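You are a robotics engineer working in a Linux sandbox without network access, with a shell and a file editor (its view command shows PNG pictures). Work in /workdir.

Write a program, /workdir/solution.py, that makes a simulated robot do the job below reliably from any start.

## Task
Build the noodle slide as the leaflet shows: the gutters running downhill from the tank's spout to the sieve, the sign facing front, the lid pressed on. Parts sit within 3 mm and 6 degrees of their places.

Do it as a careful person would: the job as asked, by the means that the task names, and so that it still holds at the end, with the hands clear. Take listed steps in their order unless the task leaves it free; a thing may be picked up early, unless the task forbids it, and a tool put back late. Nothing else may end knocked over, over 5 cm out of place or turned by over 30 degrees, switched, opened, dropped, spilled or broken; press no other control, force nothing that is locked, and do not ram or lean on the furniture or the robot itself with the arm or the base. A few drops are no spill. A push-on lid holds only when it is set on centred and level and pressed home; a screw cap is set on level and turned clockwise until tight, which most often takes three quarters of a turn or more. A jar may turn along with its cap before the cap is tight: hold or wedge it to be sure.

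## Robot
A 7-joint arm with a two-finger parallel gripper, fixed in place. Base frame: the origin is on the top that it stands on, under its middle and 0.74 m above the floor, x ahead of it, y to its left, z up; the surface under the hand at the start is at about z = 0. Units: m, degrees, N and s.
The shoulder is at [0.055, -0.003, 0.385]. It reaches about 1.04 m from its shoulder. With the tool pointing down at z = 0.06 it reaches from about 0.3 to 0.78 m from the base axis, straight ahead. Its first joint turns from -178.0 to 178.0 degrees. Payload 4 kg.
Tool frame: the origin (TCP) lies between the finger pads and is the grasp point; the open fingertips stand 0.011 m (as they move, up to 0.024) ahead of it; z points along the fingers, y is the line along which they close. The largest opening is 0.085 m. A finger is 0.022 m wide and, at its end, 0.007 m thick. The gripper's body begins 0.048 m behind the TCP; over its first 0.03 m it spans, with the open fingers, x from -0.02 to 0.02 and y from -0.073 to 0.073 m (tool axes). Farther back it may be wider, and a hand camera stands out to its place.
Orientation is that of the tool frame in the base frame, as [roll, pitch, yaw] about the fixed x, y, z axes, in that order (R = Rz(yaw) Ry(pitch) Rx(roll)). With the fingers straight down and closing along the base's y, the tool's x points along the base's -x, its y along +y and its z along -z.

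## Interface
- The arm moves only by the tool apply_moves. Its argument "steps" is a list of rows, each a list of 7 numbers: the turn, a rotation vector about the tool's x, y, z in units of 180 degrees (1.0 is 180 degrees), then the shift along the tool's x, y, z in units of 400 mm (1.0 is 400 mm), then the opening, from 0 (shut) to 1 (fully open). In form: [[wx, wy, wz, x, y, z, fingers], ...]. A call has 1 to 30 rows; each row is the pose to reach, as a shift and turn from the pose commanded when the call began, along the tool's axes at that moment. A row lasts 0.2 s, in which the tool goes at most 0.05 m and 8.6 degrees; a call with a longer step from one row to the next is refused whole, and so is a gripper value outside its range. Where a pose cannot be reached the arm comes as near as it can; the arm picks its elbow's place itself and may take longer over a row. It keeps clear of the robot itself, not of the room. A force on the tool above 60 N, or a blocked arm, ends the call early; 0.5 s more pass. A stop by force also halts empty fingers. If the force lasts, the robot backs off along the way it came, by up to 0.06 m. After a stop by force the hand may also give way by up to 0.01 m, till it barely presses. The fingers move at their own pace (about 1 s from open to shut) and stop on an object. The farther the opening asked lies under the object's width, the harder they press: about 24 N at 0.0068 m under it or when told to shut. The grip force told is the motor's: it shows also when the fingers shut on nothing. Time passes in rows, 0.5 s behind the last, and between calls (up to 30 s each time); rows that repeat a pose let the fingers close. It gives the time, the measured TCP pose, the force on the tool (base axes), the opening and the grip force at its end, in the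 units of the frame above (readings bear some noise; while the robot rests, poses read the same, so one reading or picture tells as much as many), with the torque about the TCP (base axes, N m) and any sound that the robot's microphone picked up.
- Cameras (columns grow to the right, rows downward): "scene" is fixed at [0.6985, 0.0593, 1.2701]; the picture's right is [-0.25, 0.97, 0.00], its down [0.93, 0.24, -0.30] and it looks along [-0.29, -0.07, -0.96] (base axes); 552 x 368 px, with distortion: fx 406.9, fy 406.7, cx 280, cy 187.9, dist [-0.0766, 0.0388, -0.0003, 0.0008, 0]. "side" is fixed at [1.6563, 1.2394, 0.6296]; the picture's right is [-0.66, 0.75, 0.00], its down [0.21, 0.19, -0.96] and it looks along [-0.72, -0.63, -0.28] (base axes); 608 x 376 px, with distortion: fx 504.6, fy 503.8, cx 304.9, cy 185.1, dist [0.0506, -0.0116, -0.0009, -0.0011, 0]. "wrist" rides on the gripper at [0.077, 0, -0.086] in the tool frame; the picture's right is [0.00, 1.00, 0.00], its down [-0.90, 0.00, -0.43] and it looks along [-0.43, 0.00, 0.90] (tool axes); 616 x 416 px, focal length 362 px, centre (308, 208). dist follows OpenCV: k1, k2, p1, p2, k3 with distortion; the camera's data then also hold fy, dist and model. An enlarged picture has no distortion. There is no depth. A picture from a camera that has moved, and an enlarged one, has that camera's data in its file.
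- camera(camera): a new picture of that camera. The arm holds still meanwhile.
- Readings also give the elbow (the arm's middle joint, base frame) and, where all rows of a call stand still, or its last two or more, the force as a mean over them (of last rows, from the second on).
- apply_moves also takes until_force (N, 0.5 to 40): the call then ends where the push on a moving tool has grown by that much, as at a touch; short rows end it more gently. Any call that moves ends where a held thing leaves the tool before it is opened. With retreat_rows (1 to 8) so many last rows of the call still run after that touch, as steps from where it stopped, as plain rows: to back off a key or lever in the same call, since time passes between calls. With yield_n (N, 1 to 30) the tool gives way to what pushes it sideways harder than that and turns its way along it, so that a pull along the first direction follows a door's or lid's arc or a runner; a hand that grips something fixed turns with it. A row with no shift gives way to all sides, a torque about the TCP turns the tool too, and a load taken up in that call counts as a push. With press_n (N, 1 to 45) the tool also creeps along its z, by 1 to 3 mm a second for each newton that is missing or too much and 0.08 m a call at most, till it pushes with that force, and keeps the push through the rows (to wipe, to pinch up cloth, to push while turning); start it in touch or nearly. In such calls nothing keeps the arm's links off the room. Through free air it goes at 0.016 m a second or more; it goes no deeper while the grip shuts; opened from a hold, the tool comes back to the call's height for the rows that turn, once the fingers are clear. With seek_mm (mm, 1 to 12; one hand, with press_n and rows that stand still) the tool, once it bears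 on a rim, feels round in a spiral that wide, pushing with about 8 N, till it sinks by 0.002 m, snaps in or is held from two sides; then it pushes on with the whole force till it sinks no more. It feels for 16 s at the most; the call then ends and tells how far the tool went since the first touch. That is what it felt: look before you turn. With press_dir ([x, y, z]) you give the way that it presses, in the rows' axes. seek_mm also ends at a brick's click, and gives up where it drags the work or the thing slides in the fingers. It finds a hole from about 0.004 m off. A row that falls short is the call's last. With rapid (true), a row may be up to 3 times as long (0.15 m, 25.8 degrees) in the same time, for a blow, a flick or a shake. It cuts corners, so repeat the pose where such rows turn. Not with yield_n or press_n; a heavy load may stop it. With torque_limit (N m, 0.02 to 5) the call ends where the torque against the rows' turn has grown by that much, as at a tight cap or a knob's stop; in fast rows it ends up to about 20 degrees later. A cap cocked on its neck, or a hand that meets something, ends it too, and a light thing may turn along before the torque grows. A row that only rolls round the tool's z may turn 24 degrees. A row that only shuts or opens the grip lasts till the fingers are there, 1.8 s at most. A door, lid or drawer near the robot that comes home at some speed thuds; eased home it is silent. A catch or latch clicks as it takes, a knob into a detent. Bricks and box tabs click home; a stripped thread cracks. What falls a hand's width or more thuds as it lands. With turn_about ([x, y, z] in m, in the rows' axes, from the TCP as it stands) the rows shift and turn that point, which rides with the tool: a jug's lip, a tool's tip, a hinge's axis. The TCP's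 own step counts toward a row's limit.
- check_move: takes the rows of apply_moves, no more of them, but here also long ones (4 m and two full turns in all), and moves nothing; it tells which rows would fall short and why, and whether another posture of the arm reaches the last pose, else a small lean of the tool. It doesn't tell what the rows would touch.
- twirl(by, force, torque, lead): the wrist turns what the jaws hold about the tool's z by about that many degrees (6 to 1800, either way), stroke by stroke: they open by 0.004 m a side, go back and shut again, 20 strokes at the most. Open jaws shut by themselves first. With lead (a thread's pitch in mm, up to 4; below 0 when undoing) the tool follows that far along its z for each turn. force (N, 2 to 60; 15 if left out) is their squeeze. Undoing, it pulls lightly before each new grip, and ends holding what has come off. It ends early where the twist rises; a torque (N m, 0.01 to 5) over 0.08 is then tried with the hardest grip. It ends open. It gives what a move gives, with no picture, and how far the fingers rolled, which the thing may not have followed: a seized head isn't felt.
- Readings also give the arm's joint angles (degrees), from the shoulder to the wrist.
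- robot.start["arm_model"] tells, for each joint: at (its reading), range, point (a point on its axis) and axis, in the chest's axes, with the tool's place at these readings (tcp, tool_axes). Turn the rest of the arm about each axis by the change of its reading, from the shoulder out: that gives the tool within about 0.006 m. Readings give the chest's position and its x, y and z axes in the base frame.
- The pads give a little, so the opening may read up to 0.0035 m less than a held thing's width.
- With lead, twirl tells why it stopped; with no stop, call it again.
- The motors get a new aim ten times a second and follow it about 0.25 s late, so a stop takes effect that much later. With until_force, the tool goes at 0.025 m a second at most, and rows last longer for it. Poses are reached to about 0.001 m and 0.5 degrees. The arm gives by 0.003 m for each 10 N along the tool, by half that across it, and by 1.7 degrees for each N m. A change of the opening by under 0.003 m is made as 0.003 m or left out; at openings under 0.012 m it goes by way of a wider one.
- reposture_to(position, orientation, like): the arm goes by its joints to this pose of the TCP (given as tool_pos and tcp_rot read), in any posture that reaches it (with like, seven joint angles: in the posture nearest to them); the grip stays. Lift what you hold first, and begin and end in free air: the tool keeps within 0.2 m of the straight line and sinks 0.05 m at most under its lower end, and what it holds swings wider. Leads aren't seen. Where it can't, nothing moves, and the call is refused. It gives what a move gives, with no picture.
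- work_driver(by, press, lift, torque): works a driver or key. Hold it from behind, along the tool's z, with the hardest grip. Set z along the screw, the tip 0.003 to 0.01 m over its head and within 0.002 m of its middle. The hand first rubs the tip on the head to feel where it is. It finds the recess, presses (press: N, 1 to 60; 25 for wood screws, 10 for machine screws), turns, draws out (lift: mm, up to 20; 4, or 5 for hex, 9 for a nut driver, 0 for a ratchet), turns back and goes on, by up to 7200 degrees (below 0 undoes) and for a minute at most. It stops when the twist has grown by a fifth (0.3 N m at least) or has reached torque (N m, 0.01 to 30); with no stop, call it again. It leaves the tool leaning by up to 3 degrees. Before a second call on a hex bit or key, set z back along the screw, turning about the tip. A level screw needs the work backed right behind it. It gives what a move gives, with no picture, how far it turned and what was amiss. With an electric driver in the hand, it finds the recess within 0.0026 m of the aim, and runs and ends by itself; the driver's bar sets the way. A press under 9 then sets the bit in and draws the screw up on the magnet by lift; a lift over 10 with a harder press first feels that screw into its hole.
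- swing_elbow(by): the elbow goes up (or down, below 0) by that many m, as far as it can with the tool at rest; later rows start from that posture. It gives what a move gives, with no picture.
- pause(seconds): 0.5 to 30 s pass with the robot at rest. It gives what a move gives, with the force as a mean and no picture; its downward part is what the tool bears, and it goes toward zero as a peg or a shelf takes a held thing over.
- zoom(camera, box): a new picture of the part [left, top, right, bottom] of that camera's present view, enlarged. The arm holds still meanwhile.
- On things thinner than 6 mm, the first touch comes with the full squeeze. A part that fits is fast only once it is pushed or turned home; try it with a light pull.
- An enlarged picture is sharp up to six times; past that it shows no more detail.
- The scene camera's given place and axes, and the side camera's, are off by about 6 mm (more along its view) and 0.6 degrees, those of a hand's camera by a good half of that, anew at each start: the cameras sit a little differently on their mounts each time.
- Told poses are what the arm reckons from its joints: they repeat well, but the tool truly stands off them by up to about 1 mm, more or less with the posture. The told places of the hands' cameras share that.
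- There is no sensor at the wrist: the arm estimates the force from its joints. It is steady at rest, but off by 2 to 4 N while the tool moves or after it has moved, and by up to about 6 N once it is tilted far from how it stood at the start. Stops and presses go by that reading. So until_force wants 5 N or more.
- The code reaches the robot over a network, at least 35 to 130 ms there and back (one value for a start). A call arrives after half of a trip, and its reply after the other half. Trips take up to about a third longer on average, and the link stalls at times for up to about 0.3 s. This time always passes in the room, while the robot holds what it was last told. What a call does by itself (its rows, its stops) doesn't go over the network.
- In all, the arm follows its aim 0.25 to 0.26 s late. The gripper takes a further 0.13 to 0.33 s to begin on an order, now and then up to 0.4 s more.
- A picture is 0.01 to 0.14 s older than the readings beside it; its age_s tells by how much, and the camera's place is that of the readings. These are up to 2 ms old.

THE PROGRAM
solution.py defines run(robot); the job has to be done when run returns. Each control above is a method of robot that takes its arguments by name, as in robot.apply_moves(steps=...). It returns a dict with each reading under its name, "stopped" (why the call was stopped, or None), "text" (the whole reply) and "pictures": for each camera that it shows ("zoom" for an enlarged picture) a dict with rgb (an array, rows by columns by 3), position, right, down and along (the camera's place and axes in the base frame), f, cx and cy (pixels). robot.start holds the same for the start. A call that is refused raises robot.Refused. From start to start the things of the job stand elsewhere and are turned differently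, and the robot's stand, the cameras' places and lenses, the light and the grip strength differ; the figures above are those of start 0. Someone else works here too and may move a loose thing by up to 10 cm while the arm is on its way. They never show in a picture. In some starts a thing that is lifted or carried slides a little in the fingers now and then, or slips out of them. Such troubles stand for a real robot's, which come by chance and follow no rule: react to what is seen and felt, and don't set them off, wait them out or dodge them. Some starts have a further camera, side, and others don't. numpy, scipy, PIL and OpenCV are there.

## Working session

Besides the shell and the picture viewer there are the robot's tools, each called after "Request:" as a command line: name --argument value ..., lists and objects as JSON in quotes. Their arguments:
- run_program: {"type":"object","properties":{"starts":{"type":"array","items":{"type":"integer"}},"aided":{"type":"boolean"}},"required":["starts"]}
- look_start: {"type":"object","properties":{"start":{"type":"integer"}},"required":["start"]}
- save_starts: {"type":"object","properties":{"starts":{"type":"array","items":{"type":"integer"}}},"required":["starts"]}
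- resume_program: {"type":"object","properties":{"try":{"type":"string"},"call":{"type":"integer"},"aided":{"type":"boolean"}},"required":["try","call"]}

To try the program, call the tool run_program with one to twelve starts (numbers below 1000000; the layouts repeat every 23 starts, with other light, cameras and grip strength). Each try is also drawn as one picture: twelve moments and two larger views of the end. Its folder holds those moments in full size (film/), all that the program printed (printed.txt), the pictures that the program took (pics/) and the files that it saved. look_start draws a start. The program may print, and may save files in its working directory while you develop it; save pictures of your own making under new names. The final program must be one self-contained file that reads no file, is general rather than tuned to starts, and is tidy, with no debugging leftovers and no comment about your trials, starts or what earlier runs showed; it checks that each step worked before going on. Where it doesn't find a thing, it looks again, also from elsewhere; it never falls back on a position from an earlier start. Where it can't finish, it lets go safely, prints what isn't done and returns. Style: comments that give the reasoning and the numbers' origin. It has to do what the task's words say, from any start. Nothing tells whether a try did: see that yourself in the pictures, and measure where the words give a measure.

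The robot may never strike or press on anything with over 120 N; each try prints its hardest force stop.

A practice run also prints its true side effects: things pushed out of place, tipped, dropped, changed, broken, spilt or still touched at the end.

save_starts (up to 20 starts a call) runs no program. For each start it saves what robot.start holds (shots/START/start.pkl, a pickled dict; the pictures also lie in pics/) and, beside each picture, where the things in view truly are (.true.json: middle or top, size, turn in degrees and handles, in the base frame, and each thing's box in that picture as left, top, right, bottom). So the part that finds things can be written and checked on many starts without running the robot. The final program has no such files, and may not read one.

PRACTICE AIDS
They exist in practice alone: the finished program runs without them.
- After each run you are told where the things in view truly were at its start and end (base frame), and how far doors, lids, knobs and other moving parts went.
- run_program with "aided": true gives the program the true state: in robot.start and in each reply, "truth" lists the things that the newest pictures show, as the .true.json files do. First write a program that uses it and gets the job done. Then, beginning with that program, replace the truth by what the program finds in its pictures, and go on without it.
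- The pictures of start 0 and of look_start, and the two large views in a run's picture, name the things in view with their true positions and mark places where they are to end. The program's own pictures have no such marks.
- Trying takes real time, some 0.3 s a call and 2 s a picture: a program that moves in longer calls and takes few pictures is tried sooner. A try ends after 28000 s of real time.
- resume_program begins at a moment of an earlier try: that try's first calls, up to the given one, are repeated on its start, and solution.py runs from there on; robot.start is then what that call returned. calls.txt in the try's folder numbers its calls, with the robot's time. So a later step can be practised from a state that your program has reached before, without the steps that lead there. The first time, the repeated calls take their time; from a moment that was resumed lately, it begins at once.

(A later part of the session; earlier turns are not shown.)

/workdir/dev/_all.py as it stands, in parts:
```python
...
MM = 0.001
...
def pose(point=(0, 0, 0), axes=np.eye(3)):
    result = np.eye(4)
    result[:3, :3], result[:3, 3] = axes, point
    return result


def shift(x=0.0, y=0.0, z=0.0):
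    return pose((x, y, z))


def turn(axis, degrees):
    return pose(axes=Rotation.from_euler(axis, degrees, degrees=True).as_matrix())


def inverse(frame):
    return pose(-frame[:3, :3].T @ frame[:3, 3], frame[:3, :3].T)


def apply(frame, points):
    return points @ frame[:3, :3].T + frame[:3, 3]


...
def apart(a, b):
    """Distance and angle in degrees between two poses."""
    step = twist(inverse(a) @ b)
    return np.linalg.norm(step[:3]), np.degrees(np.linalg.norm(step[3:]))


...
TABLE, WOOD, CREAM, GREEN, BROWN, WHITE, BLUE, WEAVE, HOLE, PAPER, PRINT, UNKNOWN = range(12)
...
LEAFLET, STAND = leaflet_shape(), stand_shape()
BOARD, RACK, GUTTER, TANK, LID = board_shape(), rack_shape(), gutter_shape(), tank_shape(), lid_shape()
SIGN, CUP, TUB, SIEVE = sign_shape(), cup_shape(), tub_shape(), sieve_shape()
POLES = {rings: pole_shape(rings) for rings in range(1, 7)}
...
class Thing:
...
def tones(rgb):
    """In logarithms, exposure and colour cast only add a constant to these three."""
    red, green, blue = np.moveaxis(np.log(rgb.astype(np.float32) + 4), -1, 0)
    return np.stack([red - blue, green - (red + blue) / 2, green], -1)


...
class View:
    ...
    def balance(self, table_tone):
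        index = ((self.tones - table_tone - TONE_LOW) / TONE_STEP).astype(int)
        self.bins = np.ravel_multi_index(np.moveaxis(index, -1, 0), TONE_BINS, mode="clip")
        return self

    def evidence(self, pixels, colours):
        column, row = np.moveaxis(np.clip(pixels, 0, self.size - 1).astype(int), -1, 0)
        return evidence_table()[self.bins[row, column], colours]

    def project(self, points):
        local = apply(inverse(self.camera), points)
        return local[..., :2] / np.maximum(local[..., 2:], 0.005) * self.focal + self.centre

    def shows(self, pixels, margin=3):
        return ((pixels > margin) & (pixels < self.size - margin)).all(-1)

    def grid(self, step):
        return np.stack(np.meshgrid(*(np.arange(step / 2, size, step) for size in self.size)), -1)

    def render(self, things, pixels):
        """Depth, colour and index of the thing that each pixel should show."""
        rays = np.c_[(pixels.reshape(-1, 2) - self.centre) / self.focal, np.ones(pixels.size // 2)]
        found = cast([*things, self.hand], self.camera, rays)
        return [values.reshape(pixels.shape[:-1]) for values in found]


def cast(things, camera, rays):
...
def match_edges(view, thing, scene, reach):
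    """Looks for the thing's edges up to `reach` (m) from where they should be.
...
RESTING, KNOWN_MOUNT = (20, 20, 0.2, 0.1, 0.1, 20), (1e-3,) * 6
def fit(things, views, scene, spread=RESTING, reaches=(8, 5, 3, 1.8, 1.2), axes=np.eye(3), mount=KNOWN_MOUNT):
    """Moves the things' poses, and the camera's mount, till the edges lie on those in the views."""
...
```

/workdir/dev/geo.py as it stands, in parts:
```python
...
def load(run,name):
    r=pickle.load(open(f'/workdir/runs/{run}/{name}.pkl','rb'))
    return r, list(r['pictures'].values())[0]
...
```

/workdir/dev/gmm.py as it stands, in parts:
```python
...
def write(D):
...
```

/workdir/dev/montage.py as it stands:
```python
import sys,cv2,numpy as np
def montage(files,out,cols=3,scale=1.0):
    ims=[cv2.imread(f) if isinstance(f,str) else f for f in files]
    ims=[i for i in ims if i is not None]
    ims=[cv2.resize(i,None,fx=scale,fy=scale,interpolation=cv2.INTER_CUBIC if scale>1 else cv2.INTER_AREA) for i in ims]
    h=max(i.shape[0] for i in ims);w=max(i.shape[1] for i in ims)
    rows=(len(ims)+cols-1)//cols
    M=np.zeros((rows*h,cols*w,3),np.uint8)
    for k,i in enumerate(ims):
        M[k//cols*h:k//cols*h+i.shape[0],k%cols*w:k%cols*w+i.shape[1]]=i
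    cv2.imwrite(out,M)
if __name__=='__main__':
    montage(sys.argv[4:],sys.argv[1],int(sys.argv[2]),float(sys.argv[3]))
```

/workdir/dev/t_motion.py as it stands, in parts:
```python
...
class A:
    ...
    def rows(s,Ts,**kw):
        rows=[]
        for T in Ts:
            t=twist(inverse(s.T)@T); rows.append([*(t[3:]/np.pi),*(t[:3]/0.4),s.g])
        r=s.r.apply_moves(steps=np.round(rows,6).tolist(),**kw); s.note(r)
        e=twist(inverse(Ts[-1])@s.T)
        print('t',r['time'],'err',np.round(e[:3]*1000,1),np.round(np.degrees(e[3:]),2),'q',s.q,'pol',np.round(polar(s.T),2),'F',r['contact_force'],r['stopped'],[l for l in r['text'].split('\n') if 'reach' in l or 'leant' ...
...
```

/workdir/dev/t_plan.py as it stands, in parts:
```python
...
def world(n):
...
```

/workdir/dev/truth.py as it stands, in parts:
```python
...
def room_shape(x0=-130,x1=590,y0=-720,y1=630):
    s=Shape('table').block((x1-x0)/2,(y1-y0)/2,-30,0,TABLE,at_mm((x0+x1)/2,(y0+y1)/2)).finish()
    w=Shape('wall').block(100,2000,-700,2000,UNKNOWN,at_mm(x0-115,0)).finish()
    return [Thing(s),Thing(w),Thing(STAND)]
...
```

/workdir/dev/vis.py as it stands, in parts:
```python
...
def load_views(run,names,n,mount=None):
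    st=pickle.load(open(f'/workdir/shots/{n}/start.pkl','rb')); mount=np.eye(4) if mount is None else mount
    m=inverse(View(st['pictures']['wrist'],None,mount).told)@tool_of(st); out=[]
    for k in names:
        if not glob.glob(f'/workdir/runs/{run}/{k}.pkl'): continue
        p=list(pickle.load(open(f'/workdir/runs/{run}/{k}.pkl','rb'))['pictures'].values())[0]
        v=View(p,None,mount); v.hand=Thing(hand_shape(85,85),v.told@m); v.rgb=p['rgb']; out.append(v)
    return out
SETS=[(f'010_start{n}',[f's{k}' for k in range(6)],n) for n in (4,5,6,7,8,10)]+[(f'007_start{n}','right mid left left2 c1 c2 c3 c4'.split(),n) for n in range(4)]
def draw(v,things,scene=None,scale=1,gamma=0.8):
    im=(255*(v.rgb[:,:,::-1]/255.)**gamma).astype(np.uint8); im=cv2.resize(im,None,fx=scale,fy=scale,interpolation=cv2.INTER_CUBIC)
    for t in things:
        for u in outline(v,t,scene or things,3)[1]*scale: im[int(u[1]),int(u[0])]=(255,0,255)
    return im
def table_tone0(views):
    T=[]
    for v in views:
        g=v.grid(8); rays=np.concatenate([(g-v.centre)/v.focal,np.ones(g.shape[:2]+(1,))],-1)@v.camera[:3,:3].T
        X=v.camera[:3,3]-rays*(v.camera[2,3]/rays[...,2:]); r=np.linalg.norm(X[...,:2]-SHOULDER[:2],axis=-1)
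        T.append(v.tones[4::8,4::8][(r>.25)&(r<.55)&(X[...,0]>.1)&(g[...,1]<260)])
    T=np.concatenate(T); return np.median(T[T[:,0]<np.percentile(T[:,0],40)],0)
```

View /workdir/view/cls_a.png

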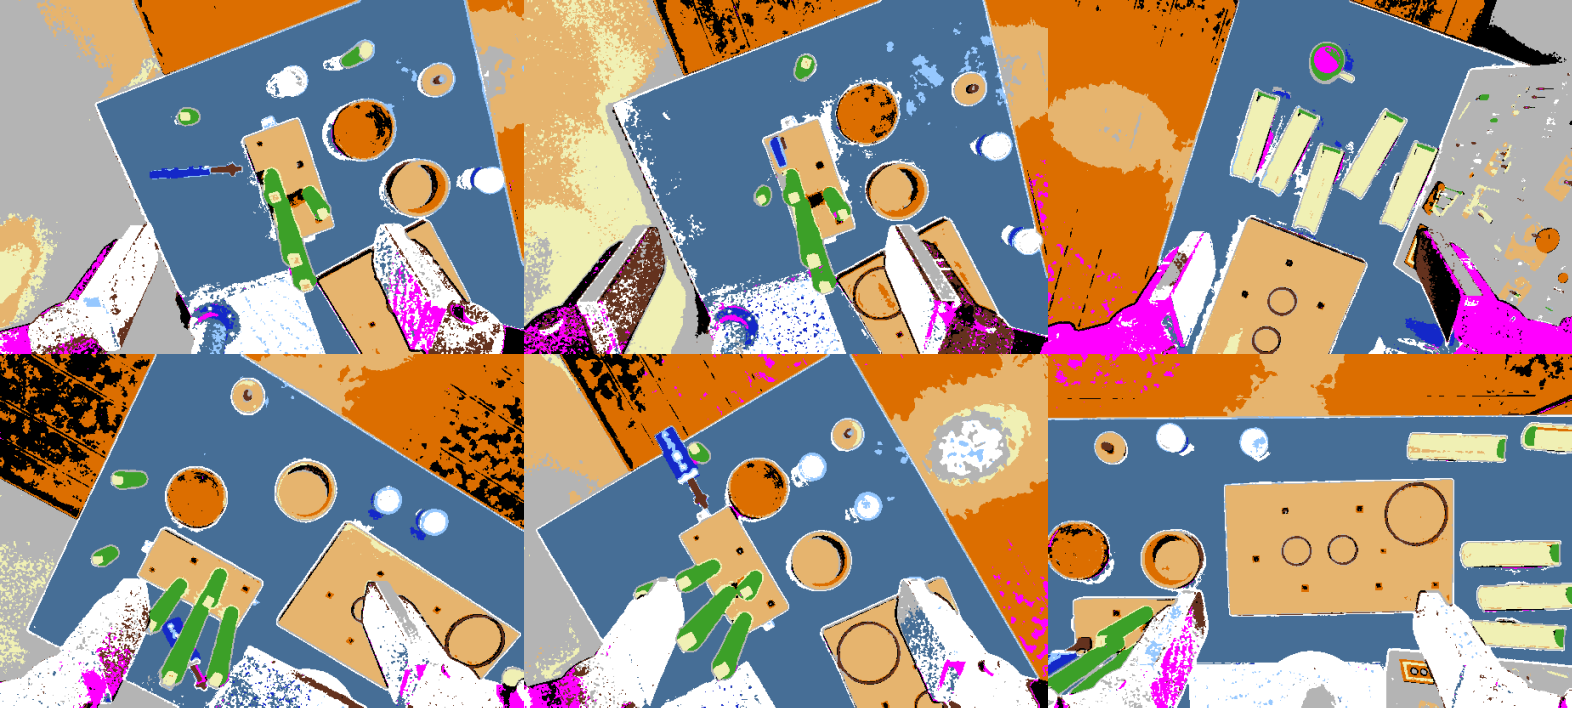

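```bash
cd /workdir && cat > src/g_search.py <<'E'


# ------------------------------------------------------------- finding things

CELL = 0.005
WORK_AREA = np.array([[-0.25, -0.85], [0.8, 0.85]])  # corners of all that the arm can reach


def table_tone(views):
    """The table top's tone: it is the bluest thing that fills much of the space before the robot."""
    seen = []
    for view, bearing, distance in itertools.product(views, range(-80, 81, 20), (0.3, 0.38, 0.46)):
        patch = np.c_[np.mgrid[-3:4, -5:6].reshape(2, -1).T * 0.01 + [distance, 0], np.zeros(77)]
        pixels = view.project(apply(turn("z", bearing), patch))
        pixels = pixels[view.shows(pixels) & (pixels[:, 1] < 0.6 * view.size[1])].astype(int)
        seen.append(view.tones[pixels[:, 1], pixels[:, 0]])
    seen = np.concatenate(seen)
    return np.median(seen[seen[:, 0] < np.percentile(seen[:, 0], 40)], 0)


def from_above(view, image, area, height):
    """A coarse map of the picture, laid out on the level plane at `height`; x runs down the rows."""
    scale = image.shape[1] / view.size[0]
    lens = np.array([[view.focal, 0, view.centre[0]], [0, view.focal, view.centre[1]], [0, 0, 1]])
    lens = np.array([[scale, 0, -0.5], [0, scale, -0.5], [0, 0, 1]]) @ lens
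    plane = np.array([[0, CELL, area[0, 0]], [CELL, 0, area[0, 1]], [0, 0, height], [0, 0, 1]])
    size = np.ceil((area[1] - area[0]) / CELL).astype(int)
    warp = lens @ inverse(view.camera)[:3] @ plane
    result = cv2.warpPerspective(image.astype(np.float32), warp, size[::-1].tolist(),
                                 flags=cv2.INTER_LINEAR | cv2.WARP_INVERSE_MAP)
    ahead = np.arange(size[0])[:, None] * warp[2, 1] + np.arange(size[1]) * warp[2, 0] + warp[2, 2] > 0
    return result * ahead


def find_table(views):
    """The table's corners: the bounds of the largest patch of its colour."""
    votes = sum(from_above(view, view.evidence(view.grid(2), TABLE) > -0.7, WORK_AREA, 0) for view in views)
    patch = cv2.morphologyEx((votes > 0.5).astype(np.uint8), cv2.MORPH_OPEN, np.ones((7, 7)))
    _, _, boxes, _ = cv2.connectedComponentsWithStats(cv2.morphologyEx(patch, cv2.MORPH_CLOSE, np.ones((9, 9))))
    y, x, width, length, _ = max(boxes[1:], key=lambda box: box[4])
    return WORK_AREA[0] + np.array([[x, y], [x + length, y + width]]) * CELL


def rests(shape, fallen=False):
    """The ways in which a thing can stand or lie on a level top."""
    ways = [np.eye(4)]
    if shape is SIGN:  # it also lies on a face, propped up by its collar, or on an edge
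        ways += [turn("x", 92.5), turn("x", -92.5), turn("y", 90), turn("y", -90)]
    return [shift(z=-apply(way, shape.vertices)[:, 2].min()) @ way for way in ways]


def surface_dots(shape, rest):
    """About 150 points that show from above, with their colours."""
    thing, dots = Thing(shape, rest), []
    rays = np.c_[np.mgrid[-40:41, -40:41].reshape(2, -1).T / 40 * shape.radius / 3, np.ones(81 ** 2)]
    for bearing in range(45, 360, 90):
        camera = pose(thing.middle) @ turn("z", bearing) @ turn("x", 158) @ shift(z=-3)
        depth, colour, owner = cast([thing], camera, rays)
        dots.append(np.c_[apply(camera, rays[owner == 0] * depth[owner == 0, None]), colour[owner == 0]])
    dots = np.concatenate(dots)
    return dots[np.random.default_rng(0).permutation(len(dots))[:150]]


def candidates(shape, ways, views, scene, area, count):
    """The poses in which the shape best explains what the scene so far leaves unexplained."""
    margin = int(2.1 * shape.radius / CELL) + 1
    padded = area + np.array([[-margin], [margin]]) * CELL
    size = np.ceil((padded[1] - padded[0]) / CELL).astype(int) - 2 * margin
    pictures = []
    for view in views:
        pixels = view.grid(4)
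        depth, expected, owner = view.render(scene, pixels)
        slope = np.dstack([(pixels - view.centre) / view.focal, np.ones(depth.shape)]) @ view.camera[2, :3]
        front = np.where(owner == len(scene), 9, view.camera[2, 3] + slope * np.minimum(depth, 9))
        own = {colour: view.evidence(pixels, colour) for colour in set(shape.colours)}
        # Seen from another side, a dot may show another of the shape's colours.
        any_own, known = np.max(list(own.values()), 0) - 1.5, view.evidence(pixels, expected)
        pictures.append((view, front, {c: np.maximum(own[c], any_own) - known for c in own}))

    @functools.cache
    def layer(level, colour):
        total, seen = 0, 0
        for view, front, gains in pictures:
            open_ = front < level * CELL + 0.015
            total += from_above(view, gains[colour] * open_, padded, level * CELL)
            seen += from_above(view, open_, padded, level * CELL)
        return total / (seen + 0.5)

    found = []
    for way in ways:
        dots = surface_dots(shape, way)
        dots[:, :2] -= apply(way, shape.centre)[:2]
        upright = abs(way[2, 2]) > 0.999
        span = 360 if not upright else 360 / shape.turns if shape.turns else 1
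        steps = int(np.ceil(span / 360 * np.linalg.norm(dots[:, :2], axis=1).max() * 2 * np.pi / 0.012))
        for yaw in np.arange(steps) * span / steps:
            score = np.zeros(size, np.float32)
            for (x, y, z), colour in zip(np.round(apply(turn("z", yaw), dots[:, :3]) / CELL).astype(int), dots[:, 3]):
                score += layer(z, int(colour))[margin + x:margin + x + size[0], margin + y:margin + y + size[1]]
            for _ in range(2):
                x, y = np.unravel_index(score.argmax(), size)
                place = area[0] + np.array([x, y]) * CELL
                frame = shift(*place) @ turn("z", yaw) @ shift(*-apply(way, shape.centre)[:2]) @ way
                found.append((score[x, y] / len(dots), frame))
                score[max(x - 5, 0):x + 6, max(y - 5, 0):y + 6] = -np.inf
    result = []
    for score, frame in sorted(found, key=lambda entry: -entry[0]):
        if len(result) < count and score > 0.3 and all(
                distance > 0.02 or angle > 40 for distance, angle in (apart(frame, other) for _, other in result)):
            result.append((score, frame))
    return result


def agreement(thing, views, scene):
    """The share of the thing's edges that the views bear out, and how many edge points they show."""
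    matches = [match for view in views if (match := match_edges(view, thing, scene, 2 * MM))]
    if not matches:
        return 0.0, 0
    offsets, weights, widths = np.concatenate([match[2:] for match in matches], 1)
    return (weights * np.exp(-(offsets / (0.45 * widths)) ** 2)).mean(), len(offsets)
E
cat > dev/t_find.py <<'E'
from vis import *
import _all
for run,names,n in [SETS[int(a)] for a in sys.argv[1:]]:
    TW=[t for t in world(n) if t.shape not in (TANK,LID,SIGN,LEAFLET)]; V=load_views(run,names,n); tt=table_tone(V)
    for v in V: v.balance(tt)
    area=find_table(V); print(n,tt,table_tone0(V),area.ravel())
    W=room_shape(*(area.T.ravel()*1000))
    for sh in [BOARD,RACK,LEAFLET,*[POLES[k] for k in (6,5,4,3)],*[GUTTER]*5,TUB,SIEVE,TANK,POLES[2],POLES[1],SIGN,CUP,CUP,LID]:
        t0=time.time(); C=candidates(sh,rests(sh),V,W,area,4); t1=time.time(); R=[]
        for s,f in C:
            t=Thing(sh,f); m0=V[0].mount.copy()
            inrack=sh.name.endswith('pole') or sh is SIGN
            fit([t],V,W+[t],spread=(20,20,5 if inrack else .2,.1,.1,20),reaches=(12,8,5,3) if sh in (BOARD,LEAFLET) else (6,4,2.5),mount=(3,3,6,.4,.4,.4) if sh is BOARD else KNOWN_MOUNT)
            R.append((*agreement(t,V,W+[t]),s,t,V[0].mount.copy())); V[0].mount[:]=m0
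        best=max(R,key=lambda r:r[0]+.1*r[2]); t=best[3]; V[0].mount[:]=best[4]; W.append(t)
        e=min([(np.linalg.norm(o.pose[:3,3]-t.pose[:3,3])*1e3,apart(o.pose,t.pose)[1]) for o in TW if o.shape is sh],default=(0,0))
        print(f' {sh.name:12s}',t.pose[:3,3].round(3),f'err {e[0]:.1f} {e[1]:.0f} ',' '.join(f'{"*" if r is best else ""}[{r[2]:.1f} {r[0]:.2f} {r[1]}]' for r in R),f't {t1-t0:.1f} {time.time()-t1:.1f}',flush=True)
    montage([draw(v,W[3:],W) for v in V],f'/workdir/view/find_{n}.png',3,0.85)
E
cd dev; export OMP_NUM_THREADS=1 OPENBLAS_NUM_THREADS=1; python3 t_find.py 0 > f0.txt 2>&1 & python3 t_find.py 3 > f1.txt 2>&1; wait; cat f0.txt f1.txt
```

```text
4 [-0.2191 -0.007   4.8045] [-0.2302 -0.0065  4.9047] [-0.13  -0.715  0.595  0.645]
 board        [ 0.324 -0.048 -0.   ] err 1.3 0  [4.5 0.40 1598] *[4.5 0.84 1554] [4.0 0.31 1649] [3.9 0.31 1620] t 0.3 0.5
 rack         [0.169 0.361 0.   ] err 1.1 0  [3.2 0.59 592] *[3.0 0.64 584] [2.6 0.31 545] [2.4 0.28 619] t 0.2 0.2
 leaflet      [ 0.013 -0.339  0.   ] err 0.0 0  [3.0 0.11 194] [2.9 0.11 183] [2.9 0.13 202] *[2.7 0.17 256] t 0.9 0.2
 6-ring pole  [0.14  0.33  0.007] err 0.5 89  *[3.3 0.67 229] [3.3 0.60 208] [2.4 0.45 152] [2.2 0.47 159] t 0.4 0.2
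 5-ring pole  [0.139 0.271 0.007] err 1.0 86  *[2.9 0.77 227] [2.8 0.58 214] [2.3 0.58 167] [2.3 0.54 160] t 0.4 0.2
 4-ring pole  [0.139 0.391 0.001] err 6.4 85  [2.9 0.56 177] *[2.8 0.65 181] [2.5 0.08 347] [2.5 0.07 360] t 0.3 0.2
 3-ring pole  [0.199 0.331 0.007] err 1.2 83  [3.1 0.65 230] *[3.1 0.75 251] [3.0 0.09 349] [2.9 0.09 336] t 0.2 0.2
 gutter       [ 0.235 -0.395  0.   ] err 2.7 0  [4.3 0.62 823] [4.3 0.59 658] *[4.2 0.82 844] [4.2 0.81 818] t 0.2 0.3
 gutter       [ 0.395 -0.422  0.   ] err 2.6 0  [4.3 0.59 658] [4.2 0.81 818] [4.2 0.60 798] *[4.1 0.82 652] t 0.2 0.3
 gutter       [ 0.306 -0.389  0.   ] err 3.1 0  *[4.2 0.81 818] [4.2 0.61 797] [4.1 0.78 748] [3.7 0.76 510] t 0.2 0.3
 gutter       [ 0.165 -0.417  0.   ] err 1.4 0  *[4.1 0.79 748] [3.7 0.76 510] [3.4 0.68 730] [3.0 0.56 474] t 0.2 0.3
 gutter       [ 0.494 -0.48  -0.   ] err 1.5 0  *[3.7 0.76 510] [3.0 0.56 474] [2.6 0.43 564] [2.1 0.47 524] t 0.3 0.2
 tub          [0.404 0.267 0.   ] err 1.6 91  *[4.1 0.71 736] [2.0 0.17 768] t 0.2 0.2
 sieve        [0.334 0.413 0.   ] err 1.4 111  *[4.1 0.76 501] [1.8 0.15 447] t 0.2 0.2
 tank         [ 0.241 -0.56  -0.   ] err 0.0 0  [3.1 0.68 186] *[2.9 0.71 184] [2.7 0.58 212] [2.7 0.64 201] t 0.2 0.2
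 2-ring pole  [0.349 0.545 0.001] err 1.8 84  [2.3 0.62 195] *[2.3 0.66 195] [1.1 0.03 140] [1.1 0.05 130] t 0.2 0.2
 1-ring pole  [ 0.034  0.549 -0.   ] err 0.6 93  *[3.0 0.71 161] [2.8 0.70 156] [1.6 0.05 176] [1.6 0.04 177] t 0.2 0.2
 sign         [-0.105 -0.277  0.014] err 0.0 0  [2.5 0.01 223] [2.5 0.01 232] *[2.5 0.02 224] [2.4 0.01 254] t 0.7 0.3
 cup          [ 0.048 -0.471  0.   ] err 860.1 57  *[3.1 0.07 188] [2.9 0.05 80] t 0.2 0.1
 cup          [ 0.075 -0.549 -0.   ] err 912.7 53  [2.9 0.05 80] *[2.8 0.18 187] t 0.2 0.1
 lid          [0.498 0.454 0.   ] err 0.0 0  *[3.6 0.84 237] [2.3 0.07 124] t 0.2 0.1
7 [-0.0427 -0.018   4.56  ] [-0.0757 -0.0206  4.7102] [-0.145 -0.715  0.595  0.65 ]
 board        [ 0.323 -0.044 -0.   ] err 1.3 0  *[4.5 0.88 1649] [4.4 0.43 1645] [3.8 0.27 1621] [3.8 0.31 1592] t 0.3 0.6
 rack         [0.168 0.36  0.   ] err 2.0 180  *[3.0 0.58 583] [2.7 0.61 584] [2.3 0.31 511] [2.1 0.27 625] t 0.2 0.2
 leaflet      [-0.027 -0.397  0.   ] err 0.0 0  [3.2 0.15 190] *[3.1 0.17 216] [3.0 0.14 216] [2.9 0.09 220] t 0.9 0.2
 6-ring pole  [0.139 0.33  0.007] err 1.4 89  *[3.4 0.66 230] [3.2 0.53 216] [2.6 0.10 336] [2.4 0.09 325] t 0.4 0.2
 5-ring pole  [0.138 0.27  0.008] err 1.9 87  *[2.9 0.82 226] [2.8 0.65 216] [2.3 0.10 358] [2.3 0.08 371] t 0.3 0.2
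 4-ring pole  [0.139 0.39  0.008] err 1.8 92  [3.1 0.51 214] *[3.0 0.67 233] [2.0 0.05 405] [1.9 0.05 381] t 0.3 0.2
 3-ring pole  [0.198 0.33  0.008] err 1.8 87  *[3.0 0.76 263] [3.0 0.63 248] [2.9 0.09 446] [2.9 0.09 429] t 0.2 0.2
 gutter       [ 0.311 -0.402  0.   ] err 1.7 0  [4.3 0.63 803] *[4.3 0.85 823] [4.2 0.85 870] [4.2 0.83 720] t 0.2 0.3
 gutter       [ 0.239 -0.404  0.   ] err 1.6 0  *[4.2 0.85 870] [4.2 0.83 719] [4.1 0.66 745] [4.1 0.65 853] t 0.2 0.3
 gutter       [ 0.532 -0.401  0.   ] err 2.2 0  [4.2 0.83 719] [4.1 0.66 745] [4.1 0.81 778] *[3.9 0.88 568] t 0.2 0.3
 gutter       [ 0.415 -0.489  0.   ] err 1.2 0  *[4.2 0.83 719] [4.1 0.66 745] [4.1 0.81 778] [3.3 0.56 754] t 0.3 0.3
 gutter       [ 0.153 -0.405  0.   ] err 1.8 0  [4.1 0.66 745] *[4.1 0.81 778] [3.3 0.56 751] [3.2 0.47 734] t 0.2 0.3
 tub          [0.324 0.29  0.   ] err 2.0 61  *[4.0 0.72 735] [1.9 0.11 720] t 0.2 0.2
 sieve        [0.313 0.453 0.   ] err 1.5 2  *[4.0 0.81 417] [1.8 0.17 392] t 0.2 0.1
 tank         [ 0.309 -0.55   0.   ] err 0.0 0  *[2.7 0.70 193] [2.6 0.60 188] [2.5 0.53 216] [2.5 0.55 209] t 0.2 0.2
 2-ring pole  [0.224 0.565 0.001] err 1.7 93  [2.7 0.75 194] *[2.5 0.80 191] [1.5 0.15 154] [1.5 0.12 154] t 0.2 0.2
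 1-ring pole  [0.075 0.375 0.   ] err 2.0 1  [2.5 0.65 135] *[2.5 0.68 133] [1.9 0.04 215] [1.9 0.04 188] t 0.2 0.3
 sign         [0.138 0.454 0.004] err 0.0 0  [2.2 0.71 173] *[2.2 0.76 116] [2.1 0.01 247] [2.1 0.01 233] t 0.8 0.3
 cup          [-0.08  -0.436  0.   ] err 822.0 180  [2.6 0.04 208] *[2.6 0.06 131] t 0.2 0.1
 cup          [ 0.044 -0.458  0.   ] err 749.7 178  [2.6 0.04 208] *[2.6 0.08 238] t 0.2 0.1
 lid          [ 0.516  0.429 -0.   ] err 0.0 0  *[3.8 0.87 235] [2.2 0.07 145] t 0.2 0.1
```

```bash
cd /workdir && ls runs/010_start4/pics | head -8; cat runs/010_start4/pics/$(ls runs/010_start4/pics | grep json | tail -1); head -12 runs/010_start4/calls.txt | cut -c1-200; df -h /workdir | tail -1; python3 - <<'E'
s=open('/workdir/src/g_search.py').read()
s=s.replace('''    """About 150 points that show from above, with their colours."""
    thing, dots = Thing(shape, rest), []
''','''    """About 150 points that show from above, each with its colour and its weight."""
    thing, dots = Thing(shape, rest), []
''')
s=s.replace('''    dots = np.concatenate(dots)
    return dots[np.random.default_rng(0).permutation(len(dots))[:150]]
''','''    dots = np.random.default_rng(0).permutation(np.concatenate(dots))[:150]
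    dots = np.c_[dots, np.ones(len(dots))]
    if shape is LEAFLET:  # the wall has its colour too, so it is known by where the paper ends
        rim = [(0.012, y, 0) for y in np.linspace(-0.2, 0.2, 40)]
        rim += [(-0.55 * z, y, z) for z in np.linspace(0, 0.15, 15) for y in (-0.222, 0.222)]
        dots = np.r_[dots, [(*point, PAPER, -1) for point in rim]]
    return dots
''')
s=s.replace('''            for (x, y, z), colour in zip(np.round(apply(turn("z", yaw), dots[:, :3]) / CELL).astype(int), dots[:, 3]):
                score += layer(z, int(colour))[margin + x:margin + x + size[0], margin + y:margin + y + size[1]]
''','''            cells = np.round(np.c_[apply(turn("z", yaw), dots[:, :3]) / CELL + [margin, margin, 0], dots[:, 3:]])
            for x, y, level, colour, weight in cells.astype(int).tolist():
                score += weight * layer(level, colour)[x:x + size[0], y:y + size[1]]
''')
open('/workdir/src/g_search.py','w').write(s)
E
cd dev; cat > t_leaf.py <<'E'
from vis import *
ims=[]
for run,names,n,mount,tt,P in pickle.load(open('boot.pkl','rb')):
    V=load_views(run,names,n,mount); tt=table_tone(V)
    for v in V: v.balance(tt)
    area=find_table(V); W=room_shape(*(area.T.ravel()*1000))+[t for t in world(n) if t.shape in (BOARD,GUTTER)]
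    C=candidates(LEAFLET,rests(LEAFLET),V,W,area,2); t=Thing(LEAFLET,C[0][1]); p0=t.pose.copy()
    fit([t],V,W+[t],spread=(20,20,5,.1,3,20),reaches=(15,12,8,5,3,2))
    print(n,tt,[round(float(c[0]),1) for c in C],p0[:3,3],t.pose[:3,3],Rotation.from_matrix(t.pose[:3,:3]).as_euler('xyz',degrees=True),agreement(t,V,W+[t]))
    if n in (4,5,7): ims+=[draw(v,[t],W+[t]) for v in V[:2]]
montage(ims,'/workdir/view/leaf.png',3,.8)
E
python3 t_leaf.py
```

```text
000_scene.json
000_scene.png
000_side.json
000_side.png
000_wrist.json
000_wrist.png
005_wrist.json
005_wrist.png
{"position": [0.3978, 0.2199, 0.4987], "right": [0.9652, -0.2615, -0.0025], "down": [-0.2246, -0.834, 0.5039], "along": [-0.1339, -0.4858, -0.8637], "f": 361.9, "cx": 308.0, "cy": 208.0, "age_s": 0.018}1 1.2 s apply_moves
2 5.9 s apply_moves
3 9.3 s apply_moves
4 9.3 s camera
5 11.3 s apply_moves
6 11.4 s camera
7 13.9 s apply_moves
8 13.9 s camera
9 17.5 s apply_moves
10 17.6 s camera
11 20.3 s apply_moves
12 20.4 s camera
/dev/vda        252G  1.7G   80G   3% /
4 [-0.22   -0.0072  4.8085] [2.1, 1.8] [ 0.0888 -0.3562  0.0005] [ 0.0904 -0.357   0.0026] [0.0699 2.3223 2.3828] (np.float64(0.861132561782245), 165)
5 [-0.1651 -0.0142  4.8942] [1.9, 1.8] [ 0.1189 -0.465   0.0005] [ 0.1187 -0.4607  0.004 ] [-0.066  -0.4956 -0.3403] (np.float64(0.7790869752374737), 171)
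6 [-0.2101 -0.0177  4.9667] [1.9, 1.6] [ 0.0838 -0.4062  0.0005] [ 0.0862 -0.403   0.0015] [0.1688 3.3507 3.7356] (np.float64(0.8193769619103389), 153)
7 [-0.0416 -0.0179  4.5611] [2.0, 1.8] [ 0.0938 -0.4062  0.0005] [ 0.0988 -0.4079  0.0041] [-0.0362  0.8676  2.7242] (np.float64(0.8031963083061551), 178)
8 [-0.186   0.0162  4.915 ] [2.3, 2.0] [ 0.0989 -0.385   0.0005] [ 0.1008 -0.3878  0.0035] [-0.0674  1.7387 -0.9893] (np.float64(0.8511954474586699), 189)
10 [-0.1802 -0.0139  4.6399] [2.1, 1.8] [ 0.0935 -0.3675  0.0005] [ 0.0947 -0.3691  0.0047] [-0.1654  1.2242 -5.7641] (np.float64(0.8639748955252191), 192)
0 [-0.132   0.0043  4.8884] [1.3, 1.2] [ 0.03   -0.6396  0.0005] [ 0.0493 -0.6379  0.0022] [  3.0257  -1.0249 -72.0499] (np.float64(0.24737945666073338), 78)
1 [0.1965 0.0355 5.1052] [1.5, 1.4] [ 0.0811 -0.4219  0.0005] [ 0.0804 -0.4132  0.0102] [ -0.0583  -0.2622 179.1536] (np.float64(0.19782720048497446), 216)
2 [-0.1469  0.0073  4.7558] [1.6, 1.4] [ 0.0839 -0.415   0.0005] [ 0.0851 -0.4127  0.0046] [-0.035   0.9808 -0.8937] (np.float64(0.7395128199132203), 120)
3 [0.3105 0.0644 5.0323] [0.4, 0.4] [-0.0444  0.4409  0.0005] [-0.0512  0.4501  0.0034] [  -0.8856   -1.3026 -146.743 ] (np.float64(0.06469723231722407), 276)
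```

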